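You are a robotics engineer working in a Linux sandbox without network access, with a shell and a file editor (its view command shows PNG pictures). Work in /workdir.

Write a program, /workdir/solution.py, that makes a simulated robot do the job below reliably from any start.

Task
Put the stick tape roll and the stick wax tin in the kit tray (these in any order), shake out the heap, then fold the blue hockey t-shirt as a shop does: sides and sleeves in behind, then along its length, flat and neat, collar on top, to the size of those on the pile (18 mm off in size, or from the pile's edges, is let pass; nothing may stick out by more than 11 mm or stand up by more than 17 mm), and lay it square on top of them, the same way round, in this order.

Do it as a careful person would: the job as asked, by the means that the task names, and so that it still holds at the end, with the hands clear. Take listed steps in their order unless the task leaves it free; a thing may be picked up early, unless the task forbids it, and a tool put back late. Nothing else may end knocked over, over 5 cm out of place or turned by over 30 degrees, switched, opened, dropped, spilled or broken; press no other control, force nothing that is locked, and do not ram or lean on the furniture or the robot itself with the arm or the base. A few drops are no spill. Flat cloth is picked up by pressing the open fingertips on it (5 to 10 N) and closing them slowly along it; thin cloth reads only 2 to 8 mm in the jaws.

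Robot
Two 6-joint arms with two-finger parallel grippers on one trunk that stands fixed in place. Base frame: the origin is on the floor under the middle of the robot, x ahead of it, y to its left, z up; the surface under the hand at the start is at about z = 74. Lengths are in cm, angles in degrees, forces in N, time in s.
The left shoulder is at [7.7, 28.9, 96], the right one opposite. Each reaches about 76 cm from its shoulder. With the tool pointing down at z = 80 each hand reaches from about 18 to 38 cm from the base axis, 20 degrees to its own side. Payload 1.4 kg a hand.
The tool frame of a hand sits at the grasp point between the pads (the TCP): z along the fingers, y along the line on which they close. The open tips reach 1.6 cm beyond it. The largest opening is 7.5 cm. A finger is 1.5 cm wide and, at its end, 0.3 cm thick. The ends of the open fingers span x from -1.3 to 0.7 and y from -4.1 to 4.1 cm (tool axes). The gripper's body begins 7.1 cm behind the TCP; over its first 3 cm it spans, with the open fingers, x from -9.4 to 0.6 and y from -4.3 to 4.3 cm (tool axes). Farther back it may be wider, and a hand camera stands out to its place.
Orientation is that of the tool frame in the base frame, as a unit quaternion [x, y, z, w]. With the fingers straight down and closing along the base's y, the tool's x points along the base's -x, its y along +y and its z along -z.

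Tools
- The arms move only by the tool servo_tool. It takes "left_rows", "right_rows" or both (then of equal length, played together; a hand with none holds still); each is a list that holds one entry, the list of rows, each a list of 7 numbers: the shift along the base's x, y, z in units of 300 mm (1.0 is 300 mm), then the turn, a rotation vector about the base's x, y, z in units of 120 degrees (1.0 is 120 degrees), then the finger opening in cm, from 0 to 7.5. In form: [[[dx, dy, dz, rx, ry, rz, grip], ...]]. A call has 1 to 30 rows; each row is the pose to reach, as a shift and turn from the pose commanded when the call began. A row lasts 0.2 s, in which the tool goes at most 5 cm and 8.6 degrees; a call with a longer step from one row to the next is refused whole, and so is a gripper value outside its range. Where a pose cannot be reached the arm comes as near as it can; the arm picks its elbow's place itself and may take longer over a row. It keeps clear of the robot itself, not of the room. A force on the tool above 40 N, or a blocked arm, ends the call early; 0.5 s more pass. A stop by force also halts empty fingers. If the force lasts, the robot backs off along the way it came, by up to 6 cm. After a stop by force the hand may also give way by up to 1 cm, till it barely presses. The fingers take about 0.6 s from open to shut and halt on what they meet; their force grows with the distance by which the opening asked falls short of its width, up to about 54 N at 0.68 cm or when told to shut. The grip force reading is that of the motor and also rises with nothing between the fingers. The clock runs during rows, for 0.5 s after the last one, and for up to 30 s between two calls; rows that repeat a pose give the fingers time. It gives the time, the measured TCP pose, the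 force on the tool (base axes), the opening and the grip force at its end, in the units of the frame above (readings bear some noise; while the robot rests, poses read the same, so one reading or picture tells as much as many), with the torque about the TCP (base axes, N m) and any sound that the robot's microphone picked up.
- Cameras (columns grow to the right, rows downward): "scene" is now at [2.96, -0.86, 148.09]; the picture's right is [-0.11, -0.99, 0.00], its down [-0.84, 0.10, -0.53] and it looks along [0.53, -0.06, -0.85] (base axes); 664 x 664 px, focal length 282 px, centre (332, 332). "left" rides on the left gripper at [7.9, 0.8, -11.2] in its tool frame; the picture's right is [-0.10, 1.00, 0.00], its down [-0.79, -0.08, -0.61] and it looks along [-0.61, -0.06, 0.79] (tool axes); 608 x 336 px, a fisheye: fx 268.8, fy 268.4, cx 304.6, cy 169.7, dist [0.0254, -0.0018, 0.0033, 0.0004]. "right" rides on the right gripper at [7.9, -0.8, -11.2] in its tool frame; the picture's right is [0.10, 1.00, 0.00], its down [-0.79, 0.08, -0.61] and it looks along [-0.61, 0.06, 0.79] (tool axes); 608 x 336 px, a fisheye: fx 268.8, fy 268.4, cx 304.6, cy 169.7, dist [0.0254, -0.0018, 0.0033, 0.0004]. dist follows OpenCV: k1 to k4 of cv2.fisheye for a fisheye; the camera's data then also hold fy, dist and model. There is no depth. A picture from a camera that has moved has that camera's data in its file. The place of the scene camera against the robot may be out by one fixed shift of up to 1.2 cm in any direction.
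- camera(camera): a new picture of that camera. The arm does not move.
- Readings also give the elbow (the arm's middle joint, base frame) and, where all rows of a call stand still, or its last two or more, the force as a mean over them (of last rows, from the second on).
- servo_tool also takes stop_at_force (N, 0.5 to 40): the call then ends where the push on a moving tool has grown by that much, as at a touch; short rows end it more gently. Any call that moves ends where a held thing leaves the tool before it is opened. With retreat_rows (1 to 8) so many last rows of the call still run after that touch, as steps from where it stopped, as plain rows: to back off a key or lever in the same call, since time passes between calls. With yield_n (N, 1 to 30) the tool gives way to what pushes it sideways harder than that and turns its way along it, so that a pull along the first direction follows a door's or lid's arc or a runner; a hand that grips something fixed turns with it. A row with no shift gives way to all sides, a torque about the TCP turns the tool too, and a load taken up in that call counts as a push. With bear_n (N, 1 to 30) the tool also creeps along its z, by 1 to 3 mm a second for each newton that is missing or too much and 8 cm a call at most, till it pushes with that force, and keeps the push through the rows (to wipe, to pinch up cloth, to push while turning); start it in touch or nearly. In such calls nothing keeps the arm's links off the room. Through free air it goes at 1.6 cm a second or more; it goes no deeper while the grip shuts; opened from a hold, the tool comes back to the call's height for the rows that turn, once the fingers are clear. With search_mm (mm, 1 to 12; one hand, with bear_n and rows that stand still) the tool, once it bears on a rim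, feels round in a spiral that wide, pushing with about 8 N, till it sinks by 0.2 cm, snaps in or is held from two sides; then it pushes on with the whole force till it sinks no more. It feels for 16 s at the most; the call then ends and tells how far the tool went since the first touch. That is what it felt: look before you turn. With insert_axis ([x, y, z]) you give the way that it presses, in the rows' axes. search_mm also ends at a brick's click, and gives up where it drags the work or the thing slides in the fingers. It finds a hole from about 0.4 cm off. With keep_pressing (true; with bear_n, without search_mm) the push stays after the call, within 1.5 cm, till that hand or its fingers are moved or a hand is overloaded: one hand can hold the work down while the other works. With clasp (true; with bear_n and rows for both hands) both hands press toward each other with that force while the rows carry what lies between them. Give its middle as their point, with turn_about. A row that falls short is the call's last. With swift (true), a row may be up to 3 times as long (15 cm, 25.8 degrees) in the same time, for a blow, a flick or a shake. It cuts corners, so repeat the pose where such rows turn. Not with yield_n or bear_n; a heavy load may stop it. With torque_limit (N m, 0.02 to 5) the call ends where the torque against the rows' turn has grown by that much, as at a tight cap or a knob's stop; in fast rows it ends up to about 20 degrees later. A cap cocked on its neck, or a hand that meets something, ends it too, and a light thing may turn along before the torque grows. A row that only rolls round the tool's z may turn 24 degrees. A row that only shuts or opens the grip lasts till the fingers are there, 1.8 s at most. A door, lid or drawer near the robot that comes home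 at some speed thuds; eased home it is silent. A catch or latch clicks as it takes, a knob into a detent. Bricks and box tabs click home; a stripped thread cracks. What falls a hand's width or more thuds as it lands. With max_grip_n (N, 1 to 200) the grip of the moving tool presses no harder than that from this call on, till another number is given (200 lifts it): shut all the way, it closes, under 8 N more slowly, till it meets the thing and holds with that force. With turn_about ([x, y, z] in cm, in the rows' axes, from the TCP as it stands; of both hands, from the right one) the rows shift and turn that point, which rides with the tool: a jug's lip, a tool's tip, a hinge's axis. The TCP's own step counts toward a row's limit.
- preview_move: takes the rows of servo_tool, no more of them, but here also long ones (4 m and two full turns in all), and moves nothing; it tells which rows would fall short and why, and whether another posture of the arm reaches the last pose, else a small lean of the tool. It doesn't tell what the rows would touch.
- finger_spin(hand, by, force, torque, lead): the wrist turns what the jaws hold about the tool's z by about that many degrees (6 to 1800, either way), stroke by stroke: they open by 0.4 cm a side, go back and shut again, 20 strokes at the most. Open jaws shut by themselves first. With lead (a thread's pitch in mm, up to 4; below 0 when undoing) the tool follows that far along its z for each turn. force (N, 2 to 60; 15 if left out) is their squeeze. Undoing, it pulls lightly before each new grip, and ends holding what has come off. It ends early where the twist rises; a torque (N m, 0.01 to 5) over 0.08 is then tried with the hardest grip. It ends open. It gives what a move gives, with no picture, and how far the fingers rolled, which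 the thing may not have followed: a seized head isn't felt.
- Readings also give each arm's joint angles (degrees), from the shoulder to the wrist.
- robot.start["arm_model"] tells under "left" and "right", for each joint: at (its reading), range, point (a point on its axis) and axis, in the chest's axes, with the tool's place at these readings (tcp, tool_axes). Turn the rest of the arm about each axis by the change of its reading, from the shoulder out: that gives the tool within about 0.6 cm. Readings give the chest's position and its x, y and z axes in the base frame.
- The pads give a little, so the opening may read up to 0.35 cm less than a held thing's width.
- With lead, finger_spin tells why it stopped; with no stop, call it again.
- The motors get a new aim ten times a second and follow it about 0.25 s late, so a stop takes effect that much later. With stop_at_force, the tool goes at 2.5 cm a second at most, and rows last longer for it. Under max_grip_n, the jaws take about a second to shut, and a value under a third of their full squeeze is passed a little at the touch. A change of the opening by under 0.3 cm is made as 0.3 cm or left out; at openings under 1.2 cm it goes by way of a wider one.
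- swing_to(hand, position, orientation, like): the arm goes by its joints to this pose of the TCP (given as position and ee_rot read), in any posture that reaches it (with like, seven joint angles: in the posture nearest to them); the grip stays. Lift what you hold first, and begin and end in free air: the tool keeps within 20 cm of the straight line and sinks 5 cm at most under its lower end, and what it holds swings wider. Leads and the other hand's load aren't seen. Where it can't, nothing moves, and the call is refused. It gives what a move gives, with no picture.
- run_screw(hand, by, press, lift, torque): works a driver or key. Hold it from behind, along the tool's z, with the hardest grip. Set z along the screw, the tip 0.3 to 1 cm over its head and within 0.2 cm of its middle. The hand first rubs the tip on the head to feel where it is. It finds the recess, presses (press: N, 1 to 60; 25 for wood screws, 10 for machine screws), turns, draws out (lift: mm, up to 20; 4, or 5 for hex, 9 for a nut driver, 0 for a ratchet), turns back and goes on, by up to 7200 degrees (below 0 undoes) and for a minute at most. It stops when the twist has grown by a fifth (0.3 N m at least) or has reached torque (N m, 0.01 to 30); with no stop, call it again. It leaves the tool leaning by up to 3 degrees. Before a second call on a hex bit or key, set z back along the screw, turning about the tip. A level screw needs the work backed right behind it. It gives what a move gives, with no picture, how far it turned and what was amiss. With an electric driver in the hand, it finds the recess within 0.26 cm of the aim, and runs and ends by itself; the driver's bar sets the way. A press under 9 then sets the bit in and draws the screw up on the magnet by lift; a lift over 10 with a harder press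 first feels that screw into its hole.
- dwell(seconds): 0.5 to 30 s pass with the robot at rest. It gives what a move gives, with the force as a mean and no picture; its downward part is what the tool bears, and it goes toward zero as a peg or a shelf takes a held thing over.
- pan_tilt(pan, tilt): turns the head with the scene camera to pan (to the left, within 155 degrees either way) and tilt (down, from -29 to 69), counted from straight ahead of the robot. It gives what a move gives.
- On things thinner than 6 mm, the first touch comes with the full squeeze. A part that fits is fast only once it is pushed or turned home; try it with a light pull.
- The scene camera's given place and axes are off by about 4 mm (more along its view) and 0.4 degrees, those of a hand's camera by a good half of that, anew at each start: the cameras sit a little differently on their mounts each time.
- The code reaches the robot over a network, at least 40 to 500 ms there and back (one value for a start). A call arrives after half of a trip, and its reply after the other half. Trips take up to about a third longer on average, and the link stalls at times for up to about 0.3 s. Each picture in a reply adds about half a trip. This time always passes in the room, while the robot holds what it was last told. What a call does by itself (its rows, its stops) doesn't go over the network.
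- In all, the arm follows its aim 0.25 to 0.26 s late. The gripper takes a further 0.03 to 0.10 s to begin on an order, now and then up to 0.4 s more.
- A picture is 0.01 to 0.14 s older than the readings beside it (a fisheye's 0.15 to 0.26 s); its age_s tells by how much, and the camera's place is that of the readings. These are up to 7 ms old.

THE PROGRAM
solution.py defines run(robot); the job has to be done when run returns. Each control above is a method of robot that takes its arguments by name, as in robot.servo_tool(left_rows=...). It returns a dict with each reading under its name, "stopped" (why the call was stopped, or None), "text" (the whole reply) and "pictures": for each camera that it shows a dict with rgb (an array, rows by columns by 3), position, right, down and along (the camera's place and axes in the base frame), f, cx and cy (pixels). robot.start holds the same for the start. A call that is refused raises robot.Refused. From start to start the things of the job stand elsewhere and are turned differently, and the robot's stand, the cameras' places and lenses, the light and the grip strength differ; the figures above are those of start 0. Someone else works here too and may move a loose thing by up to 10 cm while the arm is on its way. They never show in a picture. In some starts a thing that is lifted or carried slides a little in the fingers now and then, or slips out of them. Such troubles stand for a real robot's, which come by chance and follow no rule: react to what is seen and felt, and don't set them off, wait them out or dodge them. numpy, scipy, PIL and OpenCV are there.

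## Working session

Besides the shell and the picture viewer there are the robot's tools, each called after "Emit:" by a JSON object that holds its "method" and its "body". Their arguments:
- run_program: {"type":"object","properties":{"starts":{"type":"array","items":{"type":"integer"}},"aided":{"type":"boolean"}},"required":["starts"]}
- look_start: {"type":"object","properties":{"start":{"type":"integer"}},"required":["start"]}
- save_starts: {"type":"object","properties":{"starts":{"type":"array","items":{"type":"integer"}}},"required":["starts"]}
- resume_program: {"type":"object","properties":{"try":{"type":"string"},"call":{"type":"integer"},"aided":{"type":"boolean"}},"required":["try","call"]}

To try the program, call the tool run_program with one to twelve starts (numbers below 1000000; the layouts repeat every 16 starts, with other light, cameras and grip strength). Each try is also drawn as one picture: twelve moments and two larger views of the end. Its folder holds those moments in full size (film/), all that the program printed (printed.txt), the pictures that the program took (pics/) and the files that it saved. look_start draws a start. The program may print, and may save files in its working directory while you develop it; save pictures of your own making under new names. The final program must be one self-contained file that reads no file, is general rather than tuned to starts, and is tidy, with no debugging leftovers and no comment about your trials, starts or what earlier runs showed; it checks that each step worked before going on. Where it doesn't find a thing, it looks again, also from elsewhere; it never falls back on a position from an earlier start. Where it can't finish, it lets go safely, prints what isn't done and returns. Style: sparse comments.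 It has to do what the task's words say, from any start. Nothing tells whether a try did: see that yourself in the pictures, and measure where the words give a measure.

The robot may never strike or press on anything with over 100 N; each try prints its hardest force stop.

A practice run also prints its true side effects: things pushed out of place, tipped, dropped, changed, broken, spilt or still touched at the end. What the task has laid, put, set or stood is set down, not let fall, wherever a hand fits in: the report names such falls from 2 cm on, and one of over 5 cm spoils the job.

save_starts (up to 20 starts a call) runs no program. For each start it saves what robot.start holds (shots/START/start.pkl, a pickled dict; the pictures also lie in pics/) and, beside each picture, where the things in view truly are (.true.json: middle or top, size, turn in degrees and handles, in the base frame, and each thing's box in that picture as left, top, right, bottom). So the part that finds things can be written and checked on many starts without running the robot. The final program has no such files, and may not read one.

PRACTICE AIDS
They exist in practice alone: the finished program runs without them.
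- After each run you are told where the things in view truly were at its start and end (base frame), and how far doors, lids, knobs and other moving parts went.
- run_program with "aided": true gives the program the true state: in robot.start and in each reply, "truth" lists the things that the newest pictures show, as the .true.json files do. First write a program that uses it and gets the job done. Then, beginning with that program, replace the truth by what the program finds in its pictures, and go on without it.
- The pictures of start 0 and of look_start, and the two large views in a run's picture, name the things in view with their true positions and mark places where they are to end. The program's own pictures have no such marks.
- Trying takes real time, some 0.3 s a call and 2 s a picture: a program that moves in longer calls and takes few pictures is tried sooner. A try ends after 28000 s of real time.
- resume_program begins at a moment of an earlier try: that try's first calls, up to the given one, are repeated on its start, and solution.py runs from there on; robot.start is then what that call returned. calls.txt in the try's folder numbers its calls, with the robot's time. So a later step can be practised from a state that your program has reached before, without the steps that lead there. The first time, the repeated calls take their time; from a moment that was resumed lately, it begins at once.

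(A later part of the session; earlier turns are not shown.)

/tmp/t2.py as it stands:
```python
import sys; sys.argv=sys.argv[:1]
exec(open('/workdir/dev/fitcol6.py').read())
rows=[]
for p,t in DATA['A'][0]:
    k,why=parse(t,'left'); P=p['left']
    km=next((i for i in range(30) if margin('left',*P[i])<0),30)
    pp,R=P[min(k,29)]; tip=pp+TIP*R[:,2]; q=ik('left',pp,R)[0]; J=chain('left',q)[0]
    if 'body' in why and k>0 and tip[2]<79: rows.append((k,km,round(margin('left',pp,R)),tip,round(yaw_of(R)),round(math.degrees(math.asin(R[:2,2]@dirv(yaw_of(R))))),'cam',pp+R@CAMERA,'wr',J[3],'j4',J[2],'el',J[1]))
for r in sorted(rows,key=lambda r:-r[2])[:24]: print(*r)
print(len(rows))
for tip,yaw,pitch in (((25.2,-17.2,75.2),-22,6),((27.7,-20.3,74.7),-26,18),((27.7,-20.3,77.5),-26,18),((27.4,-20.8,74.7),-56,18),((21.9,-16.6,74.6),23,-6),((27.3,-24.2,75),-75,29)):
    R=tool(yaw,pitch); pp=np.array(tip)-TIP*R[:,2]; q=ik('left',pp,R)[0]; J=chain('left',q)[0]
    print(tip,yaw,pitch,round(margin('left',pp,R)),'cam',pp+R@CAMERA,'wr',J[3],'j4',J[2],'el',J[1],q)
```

```bash
cd /workdir; cat dev/dbg.py dev/main.py dev/t2.py dev/all.py; sed -n 1,250p dev/things.py
```

```text
import os, time, traceback
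LOG = open('log.txt', 'a') if __name__ != 'lib' else None
T0 = time.time()
START = int(os.getcwd().split('start')[-1].split('_')[0]) if 'start' in os.getcwd() else 0


def log(*a):
    with np.printoptions(precision=1, suppress=True, linewidth=200):
        print(*[round(x, 2) if isinstance(x, float) else x for x in a], file=LOG, flush=True)


def state(A, hand, tag=''):
    r = A.last
    log(f"{tag:8s} t={r['clock']:.1f} real={time.time() - T0:.0f}", hand, 'tip', A.felt_tip(hand), 'cmd', A.tip(hand), 'F', r[hand + '_ft_force'], 'w', r[hand + '_width'], 'gf', r[hand + '_grasp_force'], r['stopped'] or '')


def facts(A, tag='', shoot=False):
    if shoot:
        A.picture('scene')
    sh = [t for t in getattr(A, 'truth', None) or [] if 'blue' in t['name']]
    if sh:
        pts = np.array(sh[0]['own_corners'] + [sh[0]['neck']])
        log('  PTS', tag, f"t={A.last['clock']:.0f}", ' '.join('%s(%.1f,%.1f,%.1f)' % (n, *p) for n, p in zip('hR hL sL sR nk'.split(), pts)), 'top', sh[0]['top_z'])


import pickle
RUN = int(os.getcwd().split('/')[-1][:3]) if os.getcwd().split('/')[-1][:3].isdigit() else 0


class TimeUp(Exception):
    pass


class Counted:
    def __init__(self, robot, n=0):
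        self.r, self.n, self.start, self.Refused = robot, n, robot.start, robot.Refused
        self.limit = OPT.get('real', 1e9)

    def __getattr__(self, name):
        def call(**k):
            if time.time() - T0 > self.limit and name == 'camera' and k['camera'] == 'scene':
                raise TimeUp()
            self.n += 1
            return getattr(self.r, name)(**k)
        return call


def mark(A, name, *args):
    d = {k: v for k, v in A.__dict__.items() if k not in ('robot', 'last')}
    flat = lambda v: ('F', v.o, v.yaw) if hasattr(v, 'yaw') else v
    pickle.dump(({k: flat(v) for k, v in d.items()}, [flat(v) for v in args]), open(f'mark_{A.robot.n}.pkl', 'wb'))
    log('MARK', name, A.robot.n)
    return args[0] if args else None


def restore(robot, run, n):
    A = Arms(Counted(robot, n))
    d, args = pickle.load(open(f'/workdir/runs/{run}/mark_{n}.pkl', 'rb'))
    full = lambda v: Frame(*v[1:]) if isinstance(v, tuple) and isinstance(v[0], str) else v
    A.__dict__.update({k: full(v) for k, v in d.items()})
    return (A, *map(full, args))


COUNT = {}


def stop_here(A, step):
    COUNT[step.__name__] = COUNT.get(step.__name__, 0) + 1
    return A.last['clock'] > OPT.get('clock', 1e9) or step.__name__ == OPT.get('until') or COUNT.get('shake_out', 0) > OPT.get('shakes', 99)


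# ---------------------------------------------------------------- the job

def recognise(A, view, mask, near):
    """The step that the t-shirt is ready for, and its frame. near: its frame after the last step, if known."""
    printed = print_area(view, mask, 1.2) > 6
    seen = ~overhang(A)
    if near is not None:
        points = GRID[view.cloth(1.2 if printed else 0.9)]
        along, overhangs = near.local(points)[:, 0], points[:, 0] < A.edge + 1
        cut = overhangs.any() and not printed
        F, length, sides = oblong(points[along > along[overhangs].max() + 1] if cut else points, near.yaw)
        widths = np.diff(sides)[:-1]
        log('OBLONG', F.o, F.yaw, length, 'print', print_area(view, mask, 1.2), '\n', sides.T, np.diff(sides).T)  # DEV
        if 16.0 < widths.min() and widths.max() < OPT.get('wide', 25):
            if printed and 20 < length < 27:
                return stack, F
            if not printed and (25 if cut else 45) < length < 52:
                return fold_strip, Frame(F(length - LENGTH, 0), F.yaw)
        F, misfit = fit_shirt(mask, 1, near.yaw, seen)
        log('FIT', 1, F.o, F.yaw, misfit, fold_line(view, F))  # DEV
        if not printed and misfit < 1.0 and all(b and 6 < b < 14.8 for b in fold_line(view, F)):
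            return fold_second_side, F
    F, misfit = fit_shirt(mask, seen=seen)
    log('FIT', 0, F.o, F.yaw, misfit)  # DEV
    if OPT.get('relay') and not COUNT.get('laid'): return shake_out, None  # DEV
    if not printed and misfit < 0.8 and abs(F.yaw) < 30 and plan_first_side(A, F, None)[0] < 70:
        return fold_first_side, F
    return shake_out, None


def fold_and_stack(A):
    """Looks before each step, and starts over by shaking the t-shirt out if a fold has gone wrong."""
    F, failures = None, 0
    F = OPT.get('hint')  # DEV
    for attempt in range(OPT.get('steps', 30)):
        try:
            view = look_for(A, lambda view: view if area(view.plan('blue') & on_table(A)) > 30 else None)
            if view is None:
                return False
            mask = view.cloth(0.4)
            facts(A, 'look')  # DEV
            step, F = recognise(A, view, mask, F) if failures < 3 else (shake_out, None)
            mark(A, step.__name__, F)  # DEV
            if stop_here(A, step): return False  # DEV
            F, failures = step(A, view, mask, F), 0
            if F is STACKED:
                return True
        except Trouble as trouble:
            print('Trying again:', trouble)
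            log('TROUBLE', trouble)  # DEV
            failures += 1
            recover(A)
    return False


def run(robot):
    A = Arms(Counted(robot))
    try:
        A.park(angle=85)
        A.robot.pan_tilt(pan=HEAD[0], tilt=HEAD[1])
        A.edge, A.end = find_table(A.scene())
        A.pile = look_for(A, find_pile)
        log('edge', A.edge, A.end, OPT)
        log('left out', stow_both(A))
        try:
            log('DONE', fold_and_stack(A))
        except TimeUp:
            log('TIME UP')
            A.robot.limit = 1e9
            recover(A)
        if A.tray_home:
            log('HOME', bring_tray(A, [A.tray_home]))
        A.park()
    except Exception:
        log(traceback.format_exc())
        facts(A, 'fail', True)
import os; os.environ['MODS']='lib vis things moves fold heap dbg'
exec(open('/workdir/dev/all.py').read())
import time
for i in range(16):
    V=View(parked(i),arms=PARK)
    class A: edge,end=find_table(V); pile=find_pile(V)
    A.tray=find_tray(V,on_table(A)); m=V.cloth(0.4); F,r=fit_shirt(m,seen=on_table(A,1))
    if r>1: print(i,A.edge,A.end,'heap',r,[(round(m,2),H.o,w) for m,H,w in find_hems(m,True)]); F=Frame((25.5,-2),0); A.tray=None
    t=time.time(); a=plan_first_side(A,F,A.tray); b=plan_first_side(A,F,None)
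    print(i,A.edge,A.end,F.o,round(r,2),'| %.0f'%a[0],a[1].o,round(a[1].yaw),a[2][1],'| %.0f'%b[0],b[1].o,round(b[1].yaw),b[2][1],round(time.time()-t,1),[(round(m,2),H.o,w) for m,H,w in find_hems(m,True)][:2])
import os,sys
sys.path.insert(0,'/workdir/dev')
from util import *
__name__='lib'
for _f in os.environ.get('MODS','lib vis dbg').split():
    exec(compile(open(f'/workdir/dev/{_f}.py').read(),_f+'.py','exec'))
def hand_pose(pic,side):
    """tool pose from the camera's"""
    s=1 if side=='left' else -1
    C=np.array([[-0.10*s,1,0],[-0.79,-0.08*s,-0.61],[-0.61,-0.06*s,0.79]]).T
    U,_,V=np.linalg.svd(C); C=U@V
    R=np.stack([pic['right'],pic['down'],pic['along']],1)@C.T
    return pic['position']-R@np.array([7.9,0.8*s,-11.2]),R
def truth0(i):
    return {t['name']:t for t in json.load(open(f'/workdir/shots/{i%16}/pics/000_scene.true.json'))['things']}
def plan_view(pic, z=TABLE, box=(10, 100, -105, 55), res=0.2):
    xs = np.arange(box[1], box[0], -res); ys = np.arange(box[3], box[2], -res)
    P = np.stack(np.broadcast_arrays(xs[:, None], ys[None, :], np.float64(z)), -1)
    V=View.__new__(View); V.pic=pic
    uv = V.pixel(P).astype(np.float32)
    return cv2.remap(pic['rgb'], uv[..., 0], uv[..., 1], cv2.INTER_CUBIC)
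np.set_printoptions(precision=1,suppress=True,linewidth=180)
PARK={h:(xyz(base_of(h)+28*dirv(80*s),96),tool(80*s)) for h,s in SIDE.items()}
def parked(i): return load(sorted(glob.glob(f'/workdir/runs/00[45]_start{i%16}/pics/*scene.png'))[-1])


# ---------------------------------------------------------------- tape roll and wax tin

GRASP_Z = TABLE + 2.3
HEAD = (-18, 55)


def on_table(A, spare=0.0):
    return (GRID[..., 0] > A.edge - spare) & (GRID[..., 1] < A.end + spare - 1)


def overhang(A):
    return np.abs(GRID[..., 0] - A.edge + 3) < 3


def look_for(A, find):
    """find(view) in the usual view, then with the arms farther off, then with the head turned."""
    A.park()
    found = find(A.scene())
    if found is None:
        A.park(angle=85)
        for pan, tilt in (HEAD, (15, 50), (-45, 50), (0, 69), (-15, 35)):
            A.robot.pan_tilt(pan=pan, tilt=tilt)
            found = find(A.scene())
            if found is not None:
                break
        A.robot.pan_tilt(pan=HEAD[0], tilt=HEAD[1])
    return found


def choose_slot(tray, hand, taken):
    """A place in the tray, in its own axes, that leaves room for the other thing."""
    slots = np.array([(a, b) for a in np.arange(-4, 4.1, 0.5) for b in np.arange(-1.6, 1.7, 0.8)])
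    far = stretch_to(hand, tray(*slots.T))
    cost = 0.4 * np.maximum(far - 61, 0) ** 2 + np.abs(slots[:, 1]) + 1.5 * np.maximum(np.abs(slots[:, 0]) - 3.5, 0)
    others = slots if taken is None else tray.local(taken)[None]
    total = cost[:, None] + (cost if taken is None else 0) + 2.0 * np.maximum(7.2 - norm(slots[:, None] - others), 0) ** 2
    i, j = np.unravel_index(total.argmin(), total.shape)
    return slots[j if taken is None and far[j] > far[i] else i]


def holding_point(p, R, z):
    return xyz(p - 0.6 * R[:2, 2] + 0.3 * R[:2, 0], z)


def plan_carry(hand, p, target, obstacles):
    """Cost and tool axes for taking a round thing at p and for setting it down, still level, at target."""
    room, options = outside_by(obstacles), []
    for pitch in range(0, 46, 5):
        puts = [(tip, tool(radial(hand, target), pitch + tip)) for tip in (0, 5, 10, 15) if pitch + tip <= 50]
        puts = [(tip, R) for tip, R in puts if min(margin(hand, holding_point(target, R, GRASP_Z + h), R) for h in (0.5, 5)) >= 3]
        for off in range(-75, 76, 15) if puts else ():
            take = tool(radial(hand, p) + off, pitch)
            at = holding_point(p, take, GRASP_Z)
            if min(margin(hand, at + h * UP, take) for h in (0, 6)) >= 3:
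                *fingers, camera = sample(room, to_cell([p + 4.2 * take[:2, 1], p - 4.2 * take[:2, 1], (at + take @ CAMERA)[:2]]), 9)
                cost = (0.1 * pitch + 0.6 * puts[0][0] + 0.03 * abs(off) + 4 * sum(max(2.0 - f, 0) for f in fingers)
                        + 0.15 * max(pitch - 25, 0) * max(4.0 - max(camera, 0), 0))
                options.append((cost, take, puts[0][1]))
    return min(options, key=lambda o: o[0], default=None)


def come_down(A, hand, name, p, find, grasp, R, opening):
    """Steers the open fingers by the hand's camera, in which find(view) tells p anew, to the place grasp(p)."""
    A.travel({hand: (grasp(p + A.offset[hand]) + 5.5 * UP, R, opening)}, clear=TABLE + 14)
    for look in range(4):
        A.last = A.robot.dwell(seconds=0.5)
        seen = find(A.close_up(hand))
        if seen is None or norm(seen - p) > 3.5:
            raise Trouble(f'the {name} is not where it was')
        miss = grasp(seen) + 3.0 * UP - A.pos(hand)
        log('  seen', seen - p, 'miss', miss)  # DEV
        if look and abs(miss @ R[:, 1]) < 0.4 and norm(miss) < 1.0:
            break
        A.move(hand, A.cmd[hand][0] + miss, n=3)
    A.offset[hand] = seen - p
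    A.move(hand, A.cmd[hand][0] + miss - 3.0 * UP, n=4, stop_at_force=14)
    if A.pos(hand)[2] > grasp(seen)[2] + 1.2:
        raise Trouble(f'a finger came down on the {name}')


def take_round(A, hand, name, p, take):
    near = on_table(A, 0.5) & (norm(GRID - p) < 18)
    come_down(A, hand, name, p, lambda view: find_round(view, name, near), lambda p: holding_point(p, take, GRASP_Z), take, 7.5)
    A.move(hand, grip=0, max_grip_n=36)
    state(A, hand, 'gripped')  # DEV
    if abs(A.width(hand) - ROUND[name][1]) > 0.8:
        raise Trouble(f'the {name} is not in the fingers')


def put_round(A, hand, name, slot, take, put):
    size, level = ROUND[name][1], A.pos(hand)[2]
    for _ in range(3):
        over = holding_point(A.tray(*slot) + A.offset[hand], put, level + 5.5)
        A.travel({hand: (over, leaned(hand, over, put), 0)}, clear=level + 5.5)
        seen = find_tray(A.scene(), on_table(A), A.tray)
        log('  tray', A.tray.o, A.tray.yaw, seen and (seen.o, seen.yaw))  # DEV
        if seen is not None and norm(seen(*slot) - A.tray(*slot)) < 1.5:
            break
        A.tray = look_for(A, lambda view: find_tray(view, on_table(A))) or A.tray
        slot = slot if norm(A.tray(*slot) - over[:2]) < norm(A.tray(*-slot) - over[:2]) else -slot
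        put = rot(UP, radial(hand, A.tray(*slot)) - yaw_of(put)) @ put
    rest = level + 0.5 + 2.5 * abs(take[2, 2] - put[2, 2])
    for share in (1, 0.4):
        if abs(A.width(hand) - size) > 1.0:
            raise Trouble(f'the {name} slipped out')
        low = holding_point(A.tray(*slot * share) + A.offset[hand], put, rest) + A.cmd[hand][0] - A.pos(hand)
        put = leaned(hand, low + 4.5 * UP, put, 1.0)
        A.move(hand, low + 4.5 * UP, put, n=2)
        A.move(hand, low, n=5, stop_at_force=10)
        state(A, hand, 'put')  # DEV
        if A.pos(hand)[2] < rest + 1.2:
            break
        A.move(hand, xyz(A.cmd[hand][0], rest + 4.5), n=2)
    else:
        raise Trouble(f'the {name} does not go down in the tray')
    A.move(hand, grip=min(size + 1.0, 7.5), max_grip_n=200)
    over = A.cmd[hand][0] + 8 * UP - 2 * xyz(put[:, 2], 0)
    A.move(hand, over, leaned(hand, over, put), n=4)


def clutter(A, view):
    return (view.plan('blue') | view.plan('teal', ROUND_TOP) | view.plan('dark', ROUND_TOP - 1)) & on_table(A)


def tray_grips(T):
    """Places on the tray's walls, each with the heading of its wall."""
    for turn in (0, 90, 180, 270):
        W, (length, width) = Frame(T.o, T.yaw + turn), TRAY[::-1] if turn % 180 else TRAY
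        yield from (Frame(W(3.5 - length / 2, s * (width / 2 - 0.3)), W.yaw) for s in (1, -1))


def slide_tray(A, goals):
    """Takes the tray by a wall and slides it to the handiest of the goals."""
    T, hand, options = A.tray, 'left', []
    room = outside_by(clutter(A, A.scene()) & (distance_to_box(T, TRAY, GRID) > 0.5))

    def grasp(p, R):
        return xyz(p, TABLE + 1.7) - TIP * R[:, 2]

    for G in (Frame(goal.o, T.yaw + wrap(goal.yaw + k - T.yaw)) for goal in goals for k in (0, 180)):
        swept = [box_corners(Frame(T.o + (G.o - T.o) * t, T.yaw + (G.yaw - T.yaw) * t), TRAY, [0]) for t in np.linspace(0.1, 1, 10)]
        bump = beyond(2.0, sample(room, to_cell(np.concatenate(swept)), 9).min())
        for ends in zip(tray_grips(T), tray_grips(G)):
            off = [abs(wrap(W.yaw - radial(hand, W.o))) for W in ends]
            for pitch in range(0, 50, 3) if max(off) < 80 else ():
                poses = [(grasp(W.o + A.offset[hand], tool(W.yaw, pitch)), tool(W.yaw, pitch)) for W in ends]
                if all(margin(hand, p + d, R) >= 2.5 for p, R in poses for d in ((1, 0, 0), 5.5 * UP)):
                    options.append((pitch + 0.2 * sum(off) + 0.1 * abs(G.yaw - T.yaw) + 15 * bump, pitch, G, *ends))
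                    break
    if not options:
        raise Trouble('the tray is out of reach')
    _, pitch, G, start, end = min(options, key=lambda o: o[0])
    log('TRAY', T.o, T.yaw, 'to', G.o, G.yaw, 'grip', start.o, start.yaw, end.o, end.yaw, 'pitch', pitch, 'cost', _)  # DEV

    def find(view):
        seen = find_tray(view, on_table(A, 2), T)
        return seen and Frame(seen.o, T.yaw + wrap(seen.yaw - T.yaw, 180))(*T.local(start.o))

    R = tool(start.yaw, pitch)
    come_down(A, hand, 'tray', start.o, find, lambda p: grasp(p, R), R, 4.0)
    A.tray_home = A.tray_home or T
    A.move(hand, grip=0, n=2)
    state(A, hand, 'wall')  # DEV
    if 0.03 < A.width(hand) < 1.5:
        at, rows = A.cmd[hand][0], []
        for t in through([[0], [1]], 2 / max(norm(G.o - T.o), 4))[:, 0]:
            W, axes = Frame(T.o + (G.o - T.o) * t, T.yaw + (G.yaw - T.yaw) * t), rot(UP, (G.yaw - T.yaw) * t) @ R
            rows.append((at + grasp(W(*T.local(start.o)), axes) - grasp(start.o, R), axes, 0))
        A.play({hand: rows})
        state(A, hand, 'slid')  # DEV
    A.move(hand, grip=3.0)
    over = A.cmd[hand][0] + 7 * UP
    A.move(hand, over, leaned(hand, over, A.cmd[hand][1]), n=3)


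def bring_tray(A, goals):
    """Tells whether the tray is seen at one of the goals in the end."""
    for attempt in range(5):
        A.tray = look_for(A, lambda view: find_tray(view, on_table(A)))
        log('tray at', A.tray and (A.tray.o, A.tray.yaw), [t for t in getattr(A, 'truth', None) or [] if 'tray' in t['name']])  # DEV
        if A.tray and any(norm(A.tray.o - G.o) < 2.8 and abs(wrap(A.tray.yaw - G.yaw, 180)) < 15 for G in goals):
            return True
        try:
            if A.tray and attempt < 4:
                slide_tray(A, goals)
        except Trouble as trouble:
            print('Trying again:', trouble)
            log('TROUBLE', trouble)  # DEV
    return False


def in_the_way(tray):
    return tray is not None and box_corners(tray, TRAY, [0])[:, 1].min() < 24


def clear_tray(A):
    """Slides the tray to the left, to be put back at the end. Tells whether it did."""
    places = [Frame((x, min(29 + half, A.end - 2 - half)), yaw) for x in (62, 66) for yaw, half in ((0, TRAY[1] / 2), (90, TRAY[0] / 2))]
    return in_the_way(A.tray) and bring_tray(A, [G for G in places if not in_the_way(Frame(G.o - [0, 2], G.yaw))])


def stow(A, name, p, taken):
    view = A.scene()
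    obstacles = (clutter(A, view) | view.plan('yellow', TABLE + 2)) & (norm(GRID - p) > ROUND[name][1] / 2 + 1.2)
    options = []
    for hand in SIDE:
        slot = choose_slot(A.tray, hand, taken)
        plan = plan_carry(hand, p, A.tray(*slot), obstacles)
        options += [(*plan, hand, slot)] if plan else []
    if (not options or stretch_to('left', A.tray.o) > 59.5) and clear_tray(A):
        return
    if not options:
        raise Trouble(f'no arm reaches both the {name} and the tray')
    _, take, put, hand, slot = min(options, key=lambda o: o[0])
    log(name, hand, p, slot, 'take', take[:, 2], 'put', put[:, 2])  # DEV
    try:
        take_round(A, hand, name, p, take)
        put_round(A, hand, name, slot, take, put)
    except Trouble:
        if A.grip[hand] == 0:
            if A.width(hand) > 2:
                A.travel({hand: (holding_point(p + A.offset[hand], take, GRASP_Z + 1.5), take, 0)}, clear=GRASP_Z + 5.5)
                A.move(hand, xyz(A.cmd[hand][0], GRASP_Z), n=3, stop_at_force=10)
            A.move(hand, grip=7.5, max_grip_n=200)
        raise


def stow_both(A):
    """Returns the names of the things that are not seen in the tray."""
    for attempt in range(10):
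        A.tray = look_for(A, lambda view: find_tray(view, on_table(A)))
        places = {name: look_for(A, lambda view: find_round(view, name, on_table(A, -0.5))) for name in ROUND}
        places = {name: p for name, p in places.items() if p is not None and A.tray}
        inside = {name: p for name, p in places.items() if distance_to_box(A.tray, np.subtract(TRAY, ROUND[name][1]), p) < 0.5}
        left = [name for name in places if name not in inside]
        log('things', A.tray and A.tray.o, places)  # DEV
        if len(inside) == len(ROUND) or attempt == 9 or (attempt > 1 and not left):
            return [name for name in ROUND if name not in inside]
        try:
            if left:
                name = left[attempt % len(left)]
                stow(A, name, places[name], next(iter(inside.values()), None))
        except Trouble as trouble:
            print('Trying again:', trouble)
            log('TROUBLE', trouble)  # DEV
```

```bash
cd /workdir; cat /tmp/f3.py; cat dev/show.py; cat dev/lg.sh; cat dev/mock.py; ls runs | tail -30
```

```text
import sys,re
exec(open('/workdir/dev/all.py').read())
ims=[];labs=[]
for s in (2,3,4,12,1,15):
    d=f'/workdir/runs/022_start{s}'
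    al=[f for f in sorted(glob.glob(d+'/pics/*.png')) if '/000_' not in f]
    r=[i for i,f in enumerate(al) if 'right' in f]
    end=al[r[-1]-1]
    # packet: last run of right pictures before the tow scenes
    i=r[-2]-1
    while 'scene' in al[i]: i-=1
    lastpinch=i
    while 'scene' not in al[i]: i-=1
    pk=al[i]; down=al[i-2]
    p=load(pk); V=View(p); m=V.cloth(0.6); c=GRID[m].mean(0); R=19
    a,b=np.meshgrid(np.linspace(R,-R,304),np.linspace(R,-R,304),indexing='ij')
    uv=V.pixel(Frame(c,0)(a,b,1.2)).astype(np.float32)
    ims.append(cv2.remap(p['rgb'],uv[...,0],uv[...,1],cv2.INTER_CUBIC)); labs.append(f'{s} '+pk.split('/')[-1][:3])
    ims.append(cv2.resize(load(al[lastpinch])['rgb'][:300,150:450],(304,304))); labs.append('pinch')
    ims.append(cv2.resize(load(al[r[-2]])['rgb'][:300,150:450],(304,304))); labs.append('hold')
    p=load(end); V=View(p); P=find_pile(View(parked(int(s)%16),arms=PARK))
    uv=V.pixel(P(0,0,5)); x,y=int(uv[0]),int(uv[1])
    ims.append(cv2.resize(p['rgb'][y-65:y+65,x-65:x+65],(304,304),interpolation=cv2.INTER_CUBIC)); labs.append('end')
    a,b=np.meshgrid(np.arange(19,-19,-0.125),np.arange(19,-19,-0.125),indexing='ij')
    uv=V.pixel(P(a,b,5.3)).astype(np.float32)
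    im=cv2.remap(p['rgb'],uv[...,0],uv[...,1],cv2.INTER_CUBIC)
    cv2.rectangle(im,(int(152-10.2*8),int(152-11.7*8)),(int(152+10.2*8),int(152+11.7*8)),(0,255,0),1)
    ims.append(im); labs.append('')
sheet(ims,5,'/workdir/v/a.png',labs)
import sys
exec(open('/workdir/dev/all.py').read())
from util import *
import os
cols=int(sys.argv[1]); ims=[];labs=[]
box=eval(os.environ.get('BOX','(15,85,-65,15)')); res=float(os.environ.get('RES',0.25)); skip=int(os.environ.get('SKIP',1)); only=os.environ.get('ONLY','')
w=int((box[3]-box[2])/res)
for d in sys.argv[2:]:
    fs=[f for f in sorted(glob.glob(d+'/pics/*.png')) if '/000_' not in f and only in f.split('/')[-1]][skip:] if os.path.isdir(d) else [d]
    if 'PICK' in os.environ: fs=[fs[i] for i in eval(os.environ['PICK']) if -len(fs)<=i<len(fs)]
    for f in fs:
        p=load(f)
        if 'scene' in f and 'RAW' in os.environ:
            x0,y0,x1,y1=eval(os.environ['RAW']); im=cv2.resize(p['rgb'][y0:y1,x0:x1],(w,w*(y1-y0)//(x1-x0)),interpolation=cv2.INTER_CUBIC)
        else:
            im=plan_view(p,z=float(os.environ.get('Z',74.3)),box=box,res=res) if 'scene' in f else cv2.resize(p['rgb'],(w,w*336//608),interpolation=cv2.INTER_AREA)
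        ims.append(im); labs.append(f.split('start')[-1].split('/')[0]+' '+f.split('/')[-1][:-4])
    while os.path.isdir(d) and len(ims)%cols and 'FLOW' not in os.environ: ims.append(np.zeros((2,2,3),np.uint8)); labs.append('')
sheet(ims,cols,'/workdir/v/a.png',labs)
#!/bin/bash
# dev/lg.sh RUN pattern starts...
r=$1; pat=$2; shift; shift
for s in "$@"; do echo "== $s $(grep real= /workdir/runs/${r}_start$s/log.txt | tail -1 | grep -oE 't=[0-9.]+ real=[0-9]+')"; grep -E "$pat" /workdir/runs/${r}_start$s/log.txt | sed -E 's/pos \[.*\] cmd.*F/F/; s/ +/ /g; s/([0-9]\.[0-9]{2})[0-9]+/\1/g; s/out of reach, approached as far as the arm can//' | cut -c1-${W:-140}; done
"""Rough stand-in: one-layer PBD cloth without self contact, drawn into synthetic pictures."""
exec(open('/workdir/dev/all.py').read().replace("__name__='lib'","_main=__name__; __name__='lib'"))
import pickle, runpy, shutil
from matplotlib_free import inside_poly
class Refused(Exception): pass
H=2.0
def mesh():
    rim=through([*SHIRT,SHIRT[0]],0.1); idx={}; P=[]; tris=[]; quads=[]
    def pt(i,j):
        if (i,j) not in idx:
            p=np.array([i*H,j*H*1.014])
            if not inside_poly(p,SHIRT): p=rim[norm(rim-p).argmin()]
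            idx[i,j]=len(P); P.append(p)
        return idx[i,j]
    for i in range(26):
        for j in range(-15,15):
            if inside_poly(np.array([(i+.5)*H,(j+.5)*H*1.014]),SHIRT):
                q=[pt(i,j),pt(i+1,j),pt(i+1,j+1),pt(i,j+1)]; quads.append(q); tris+=[q[:3],[q[0],q[2],q[3]]]
    E={}
    for q in quads:
        for k in range(4): E[tuple(sorted((q[k],q[(k+1)%4])))]=(1,0.6)
        E[tuple(sorted((q[0],q[2])))]=(0.6,0.1); E[tuple(sorted((q[1],q[3])))]=(0.6,0.1)
    for (i,j),k in idx.items():
        for o in ((i+2,j),(i,j+2)):
            if o in idx and ((i+o[0])//2,(j+o[1])//2) in idx: E[k,idx[o]]=(0.5,0.002)
    P=np.array(P); cols=[]
    for (a,b),k in E.items():
        for used,l in cols:
            if a not in used and b not in used: break
        else: used,l=set(),[]; cols.append((used,l))
        used|={a,b}; l.append((a,b,norm(P[a]-P[b]),*k))
    return P,np.array(tris),[(c[:,0].astype(int),c[:,1].astype(int),c[:,2],c[:,3]/2,c[:,4]/2) for c in (np.array(l) for _,l in cols)]
UV,TRI,COLS=mesh()
tc=UV[TRI].mean(1); PRINT=((abs(tc[:,0]-37.5)<1.6)&(abs(tc[:,1])<6))|((abs(tc[:,0]-32)<4)&(abs(tc[:,1])<1.5))
MARK=[norm(UV-p).argmin() for p in ((0,-18.25),(0,18.25),(38.6,27.4),(38.6,-27.4),(48.4,0))]
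class Mock:
    Refused=Refused
    def __init__(s,i):
        s.rng=np.random.default_rng(i); s.start=pickle.load(open(f'/workdir/shots/{i%16}/start.pkl','rb')); s.t=0; s.n=0
        s.st={h:[np.array(s.start[h+'_position']),Rot.from_quat(s.start[h+'_ee_rot']).as_matrix(),7.5] for h in SIDE}
        s.cam=parked(i); V=View(s.cam,arms=PARK); s.E=find_table(V)[0]-1; s.pile=find_pile(V); s.tray=find_tray(V,(GRID[...,0]>s.E)&(GRID[...,1]<44)); s.wall=None
        m=V.cloth(0.4); F,r=fit_shirt(m); s.hold={}; s.force={h:0 for h in SIDE}
        s.shift=np.r_[s.rng.normal(0,0.6,2),0]
        s.X=F(*UV.T,0.2); s.V=0*s.X; s.order=np.zeros(len(UV)); s.awake=0
        if r>1:
            c=GRID[m].mean(0); X=np.c_[UV-[25,0],0*UV[:,0]]@Rot.random(random_state=i).as_matrix().T
            s.X=X*0.0+xyz(c,TABLE+30)+X; k=s.rng.integers(len(UV)); s.hold['x']=([k],np.zeros((1,3)))
            for z in [*[135]*8,*np.linspace(135,76,25)]: s.awake=2; s.step({'x':xyz(c+s.rng.normal(0,1.2,2),z)})
            del s.hold['x']; s.awake=4
            for _ in range(4): s.step({})
    def step(s,tips):
        if s.hold: s.awake=3
        if s.awake<=0: return
        s.awake-=1; N=50; dt=0.2/N; X,V=s.X,s.V
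        goals=[(np.array(ix),X[ix].copy(),tips[h]+off) for h,(ix,off) in s.hold.items()]
        w=np.ones(len(X))
        for ix,_,_ in goals: w[ix]=0
        W=[(w[a]/np.maximum(w[a]+w[b],1)*2,w[b]/np.maximum(w[a]+w[b],1)*2) for a,b,*_ in COLS]
        for k in range(N):
            V[:,2]-=500*dt; X0=X; X=X+V*dt
            for ix,a,b in goals: X[ix]=a+(b-a)*(k+1)/N
            for (a,b,L,ks,kc),(wa,wb) in zip(COLS,W):
                d=X[b]-X[a]; n=np.sqrt((d*d).sum(1))+1e-9; e=1-L/n; e*=np.where(e>0,ks,kc)
                X[a]+=d*(e*wa)[:,None]; X[b]-=d*(e*wb)[:,None]
            l=np.abs(s.pile.local(X)); g=TABLE+0.2+PILE_TOP*np.clip(np.minimum(PILE[0]/2+1-l[:,0],PILE[1]/2+1-l[:,1])/1.0,0,1)
            pen=np.where((X[:,0]>s.E)&(X0[:,2]>TABLE-0.5),g-X[:,2],0).clip(0)*w
            X[:,2]+=pen; d=X[:,:2]-X0[:,:2]; X[:,:2]-=d*np.minimum(1,0.45*np.minimum(pen,0.05)/(norm(d)+1e-9))[:,None]
            side=(X[:,0]>s.E)&(X0[:,2]<=TABLE-0.5)&(X[:,2]<TABLE)&(X[:,2]>TABLE-4); X[side,0]=s.E
            X[:,2]=X[:,2].clip(0); V=(X-X0)/dt*0.97; V[:,2]=np.where(pen>0.05,0,V[:,2])
        s.X,s.V=X,V; up=X[:,2]>g+1.2; s.order[up]=s.t+X[up,2]*0.01
    def rep(s,stopped=None):
        X=s.X.round(1); r={'stopped':stopped,'clock':s.t,'pictures':{},'text':'','truth':[dict(name='blue',own_corners=X[MARK[:4]].tolist(),neck=X[MARK[4]].tolist(),top_z=X[:,2].max())]}
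        for h,(p,R,g) in s.st.items():
            r[h+'_position']=p.round(2).tolist(); r[h+'_ee_rot']=Rot.from_matrix(R).as_quat().tolist(); r[h+'_width']=g if g>0 else 0.35*(h in s.hold or (h=='left' and s.wall is not None)); r[h+'_ft_force']=[0,0,s.force[h]]; r[h+'_grasp_force']=50 if g==0 else 0
        return r
    def servo_tool(s,**k):
        hs=[h for h in SIDE if h+'_rows' in k]; n=len(k[hs[0]+'_rows'][0]); assert 1<=n<=30; m=3 if k.get('swift') else 1
        base={h:list(s.st[h]) for h in hs}
        for h in hs:
            s.force[h]=k.get('bear_n',0)
            if k.get('bear_n',0)>1:
                p,R,_=base[h]; tip=p+TIP*R[:,2]; z=TABLE+0.3+PILE_TOP*(distance_to_box(s.pile,PILE,tip)<=0); s.st[h][0]=base[h][0]=p+(-UP*(tip[2]-z) if 'insert_axis' in k else R[:,2]*(tip[2]-z)/-R[2,2])
        for j in range(n):
            for h in hs:
                r=k[h+'_rows'][0][j]; p0,R0,_=base[h]; pp,RR,g=s.st[h]
                p=p0+np.array(r[:3])*30; R=Rot.from_rotvec(np.radians(np.array(r[3:6])*120)).as_matrix()@R0
                assert norm(p-pp)<=5*m and np.degrees(norm(turn_between(RR,R)))<=8.6*m
                q=ik(h,p,R)[0]; dq=np.abs(q-ik(h,pp,RR)[0]).max()
                if margin(h,p,R)<-1 or dq>35*m: print(f'  t={s.t:.0f} {h} row {j}/{n} margin {margin(h,p,R):.1f} p',p,'q',q.round(),'dq',round(dq))
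                cam=p+R@CAMERA
                if cam[0]>s.E and cam[2]<TABLE+2.5+3.3*(distance_to_box(s.tray,TRAY,cam)<2)+4*(distance_to_box(s.pile,PILE,cam)<2): print(f'  t={s.t:.0f} {h} camera low',cam)
                s.st[h]=[p,R,r[6]]; tip=pp+TIP*RR[:,2]
                if h=='left' and r[6]>0: s.wall=None
                if h=='left' and s.wall is not None: W=Frame(p+TIP*R[:,2],yaw_of(R)); s.tray=Frame(W(*s.wall[0]),W.yaw+s.wall[1])
                if h=='left' and r[6]==0 and g>0 and abs(distance_to_box(s.tray,TRAY,tip))<1.8 and tip[2]<TABLE+3: W=Frame(tip,yaw_of(RR)); s.wall=(W.local(s.tray.o),s.tray.yaw-W.yaw)
                elif r[6]==0 and g>0:
                    d=(s.X-tip)@RR; ix=np.where((abs(d[:,0])<1.3)&(abs(d[:,1])<2.0)&(abs(s.X[:,2]-tip[2])<3))[0]
                    if len(ix): s.hold[h]=(ix,(s.X[ix]-tip)*[0.9,0.9,0])
                elif r[6]>0 and 'bear_n' in k and norm((p-pp)[:2])>0.2 and h not in s.hold:
                    ix=np.arange(len(s.X)) if len(hs)==1 else np.where(norm((s.X-tip)[:,:2])<6)[0]; s.hold[h]=(ix,s.X[ix]-tip)
                if r[6]>0 and h in s.hold and 'bear_n' in k: s.hold[h]=(s.hold[h][0],s.hold[h][1]@rot(UP,wrap(yaw_of(R)-yaw_of(RR))).T)
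                elif r[6]>0 and 'bear_n' not in k: s.hold.pop(h,None)
            gap=gap_between(*[s.st[h] for h in SIDE])
            if gap<1: print(f'  t={s.t:.0f} arms gap {gap:.1f}',*[s.st[h][0] for h in SIDE])
            s.t+=0.2; s.step({h:p+TIP*R[:,2] for h,(p,R,g) in s.st.items()})
            if 'stop_at_force' in k and len(s.hold)==2:
                a,b=(s.hold[h][0] for h in SIDE)
                if norm(s.X[a].mean(0)-s.X[b].mean(0))>1.04*norm(UV[a][:,None]-UV[b]).min()+1: return s.rep('force')
        for _ in range(3): s.t+=0.2; s.step({h:p+TIP*R[:,2] for h,(p,R,g) in s.st.items()})
        return s.rep()
    def dwell(s,seconds): s.t+=seconds; return s.rep()
    def pan_tilt(s,**k): return s.rep()
    def camera(s,camera):
        if camera=='scene': pic=dict(s.cam); true=dict(pic,position=pic['position']+s.shift)
        else:
            p,R,g=s.st[camera]; pic=dict(s.start['pictures'][camera]); p0,R0=hand_pose(pic,camera)
            pic.update({k:R@R0.T@pic[k] for k in ('right','down','along')},position=p+R@R0.T@(pic['position']-p0)); true=pic
        V=View.__new__(View); V.pic=true; img=np.full(pic['rgb'].shape,(70,55,45),np.uint8)
        def poly(P,c,step=None):
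            P=through([*P,P[0]],step) if step else P
            cv2.fillPoly(img,[np.round(V.pixel(P)*8).astype(np.int32)],c,cv2.LINE_8,3)
        poly(np.array([(s.E,70,74),(110,70,74),(110,-120,74),(s.E,-120,74.)]),(200,200,196),2)
        for F,size,hs,c in ((s.tray,TRAY,(0,3.5),(220,190,30)),(s.pile,PILE,(0,2),(110,110,115)),(s.pile,PILE,(2.5,3.8),(160,35,35))): img[V.covered(box_corners(F,size,hs))]=c
        for a,size in ((4,(3,12)),(-2,(9,3))): img[V.covered(box_corners(Frame(s.pile(a,0),s.pile.yaw),size,(4.1,4.1)))]=230
        T=s.X[TRI]; nrm=np.cross(T[:,1]-T[:,0],T[:,2]-T[:,0]); front=(nrm*(true['position']-T[:,0])).sum(1)<0; o=s.order[TRI].mean(1)
        rank=o.argsort().argsort()/len(o); px=np.round(V.pixel(T)*8).astype(np.int32)
        for i in np.argsort(o+1e3*np.maximum(T[:,:,2].mean(1)-80,0)):
            if T[i,0,2]>TABLE-0.5 or T[i,0,0]<s.E: cv2.fillConvexPoly(img,px[i],(225,225,225) if front[i] and PRINT[i] else tuple(int(c*(0.85+0.25*front[i]+0.1*rank[i])) for c in (60,100,170)),cv2.LINE_8,3)
        img[V.behind_arms({h:s.st[h][:2] for h in SIDE}) if camera=='scene' else grown(V.behind_fingers(*s.st[camera])&(V.covered(np.array([p+R@v for v in ((-15,-9,2),(-15,9,2),(2,-9,2),(2,9,2),(-9,-9,-9),(-9,9,-9))]))),-3)]=60
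        pic['rgb']=img; s.n+=1; f=f'pics/{s.n:03d}_{camera}'
        Image.fromarray(img).save(f+'.png'); json.dump({k:(v.tolist() if isinstance(v,np.ndarray) else v) for k,v in pic.items() if k!='rgb'},open(f+'.json','w'))
        r=s.rep(); r['pictures']={camera:pic}; return r
if _main=='__main__':
    for i in map(int,sys.argv[1:]):
        d=f'/workdir/runs/mock_start{i}'; shutil.rmtree(d,True); os.makedirs(d+'/pics'); os.chdir(d)
        g=runpy.run_path('/workdir/solution.py'); G=g['run'].__globals__; m=Mock(i)
        def things(A): A.tray=find_tray(A.scene(),G['on_table'](A)); return []
        G['OPT']['hint']=getattr(m,'G',None); G['stow_both']=things; t=time.time(); g['run'](m); print('start',i,'time',round(m.t),'real',round(time.time()-t))
021_start7
021_start8
022_start0
022_start1
022_start10
022_start12
022_start15
022_start2
022_start3
022_start4
022_start5
022_start7
022_start8
022_start9
mock_start0
mock_start1
mock_start10
mock_start11
mock_start12
mock_start13
mock_start14
mock_start15
mock_start2
mock_start3
mock_start4
mock_start5
mock_start6
mock_start7
mock_start8
mock_start9
```

```bash
cd /workdir; python3 /tmp/f3.py; ls runs/022_start1; cat shots/1/pics/000_scene.true.json | head -c 3000
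```

```text
calls.txt
film
film.png
log.txt
mark_104.pkl
mark_127.pkl
mark_134.pkl
mark_159.pkl
mark_52.pkl
mark_75.pkl
pics
printed.txt
solution.py
{"time_s": 0.0, "things": [{"name": "stick tape roll", "centre": [41.0, 16.4, 75.2], "size": [5.7, 5.7, 2.5], "yaw": -103.0, "tilt": 0, "foot_top_z": [74.0, 76.5], "box": [203, 318, 226, 340]}, {"name": "tray", "top": [61.0, 10.6, 74.4], "size": [12.4, 17.4], "yaw": -61.0}, {"name": "stick wax tin", "centre": [39.8, 4.1, 75.2], "size": [5.0, 5.0, 2.5], "yaw": -100.0, "tilt": 0, "foot_top_z": [74.0, 76.5], "box": [248, 308, 268, 326]}, {"name": "blue hockey t-shirt", "centre": [52.4, -29.2, 74.2], "corners": [[26.3, -47.3, 74.2], [64.9, -56.7, 74.3], [65.2, -1.9, 74.3], [26.5, -10.8, 74.3]], "top_z": 74.7, "own_corners": [[26.3, -47.3, 74.2], [26.5, -10.8, 74.3], [65.2, -1.9, 74.3], [64.9, -56.7, 74.3]], "lies_open": 1.0, "neck": [74.8, -29.4, 74.2], "box": [253, 195, 437, 340]}]}
```

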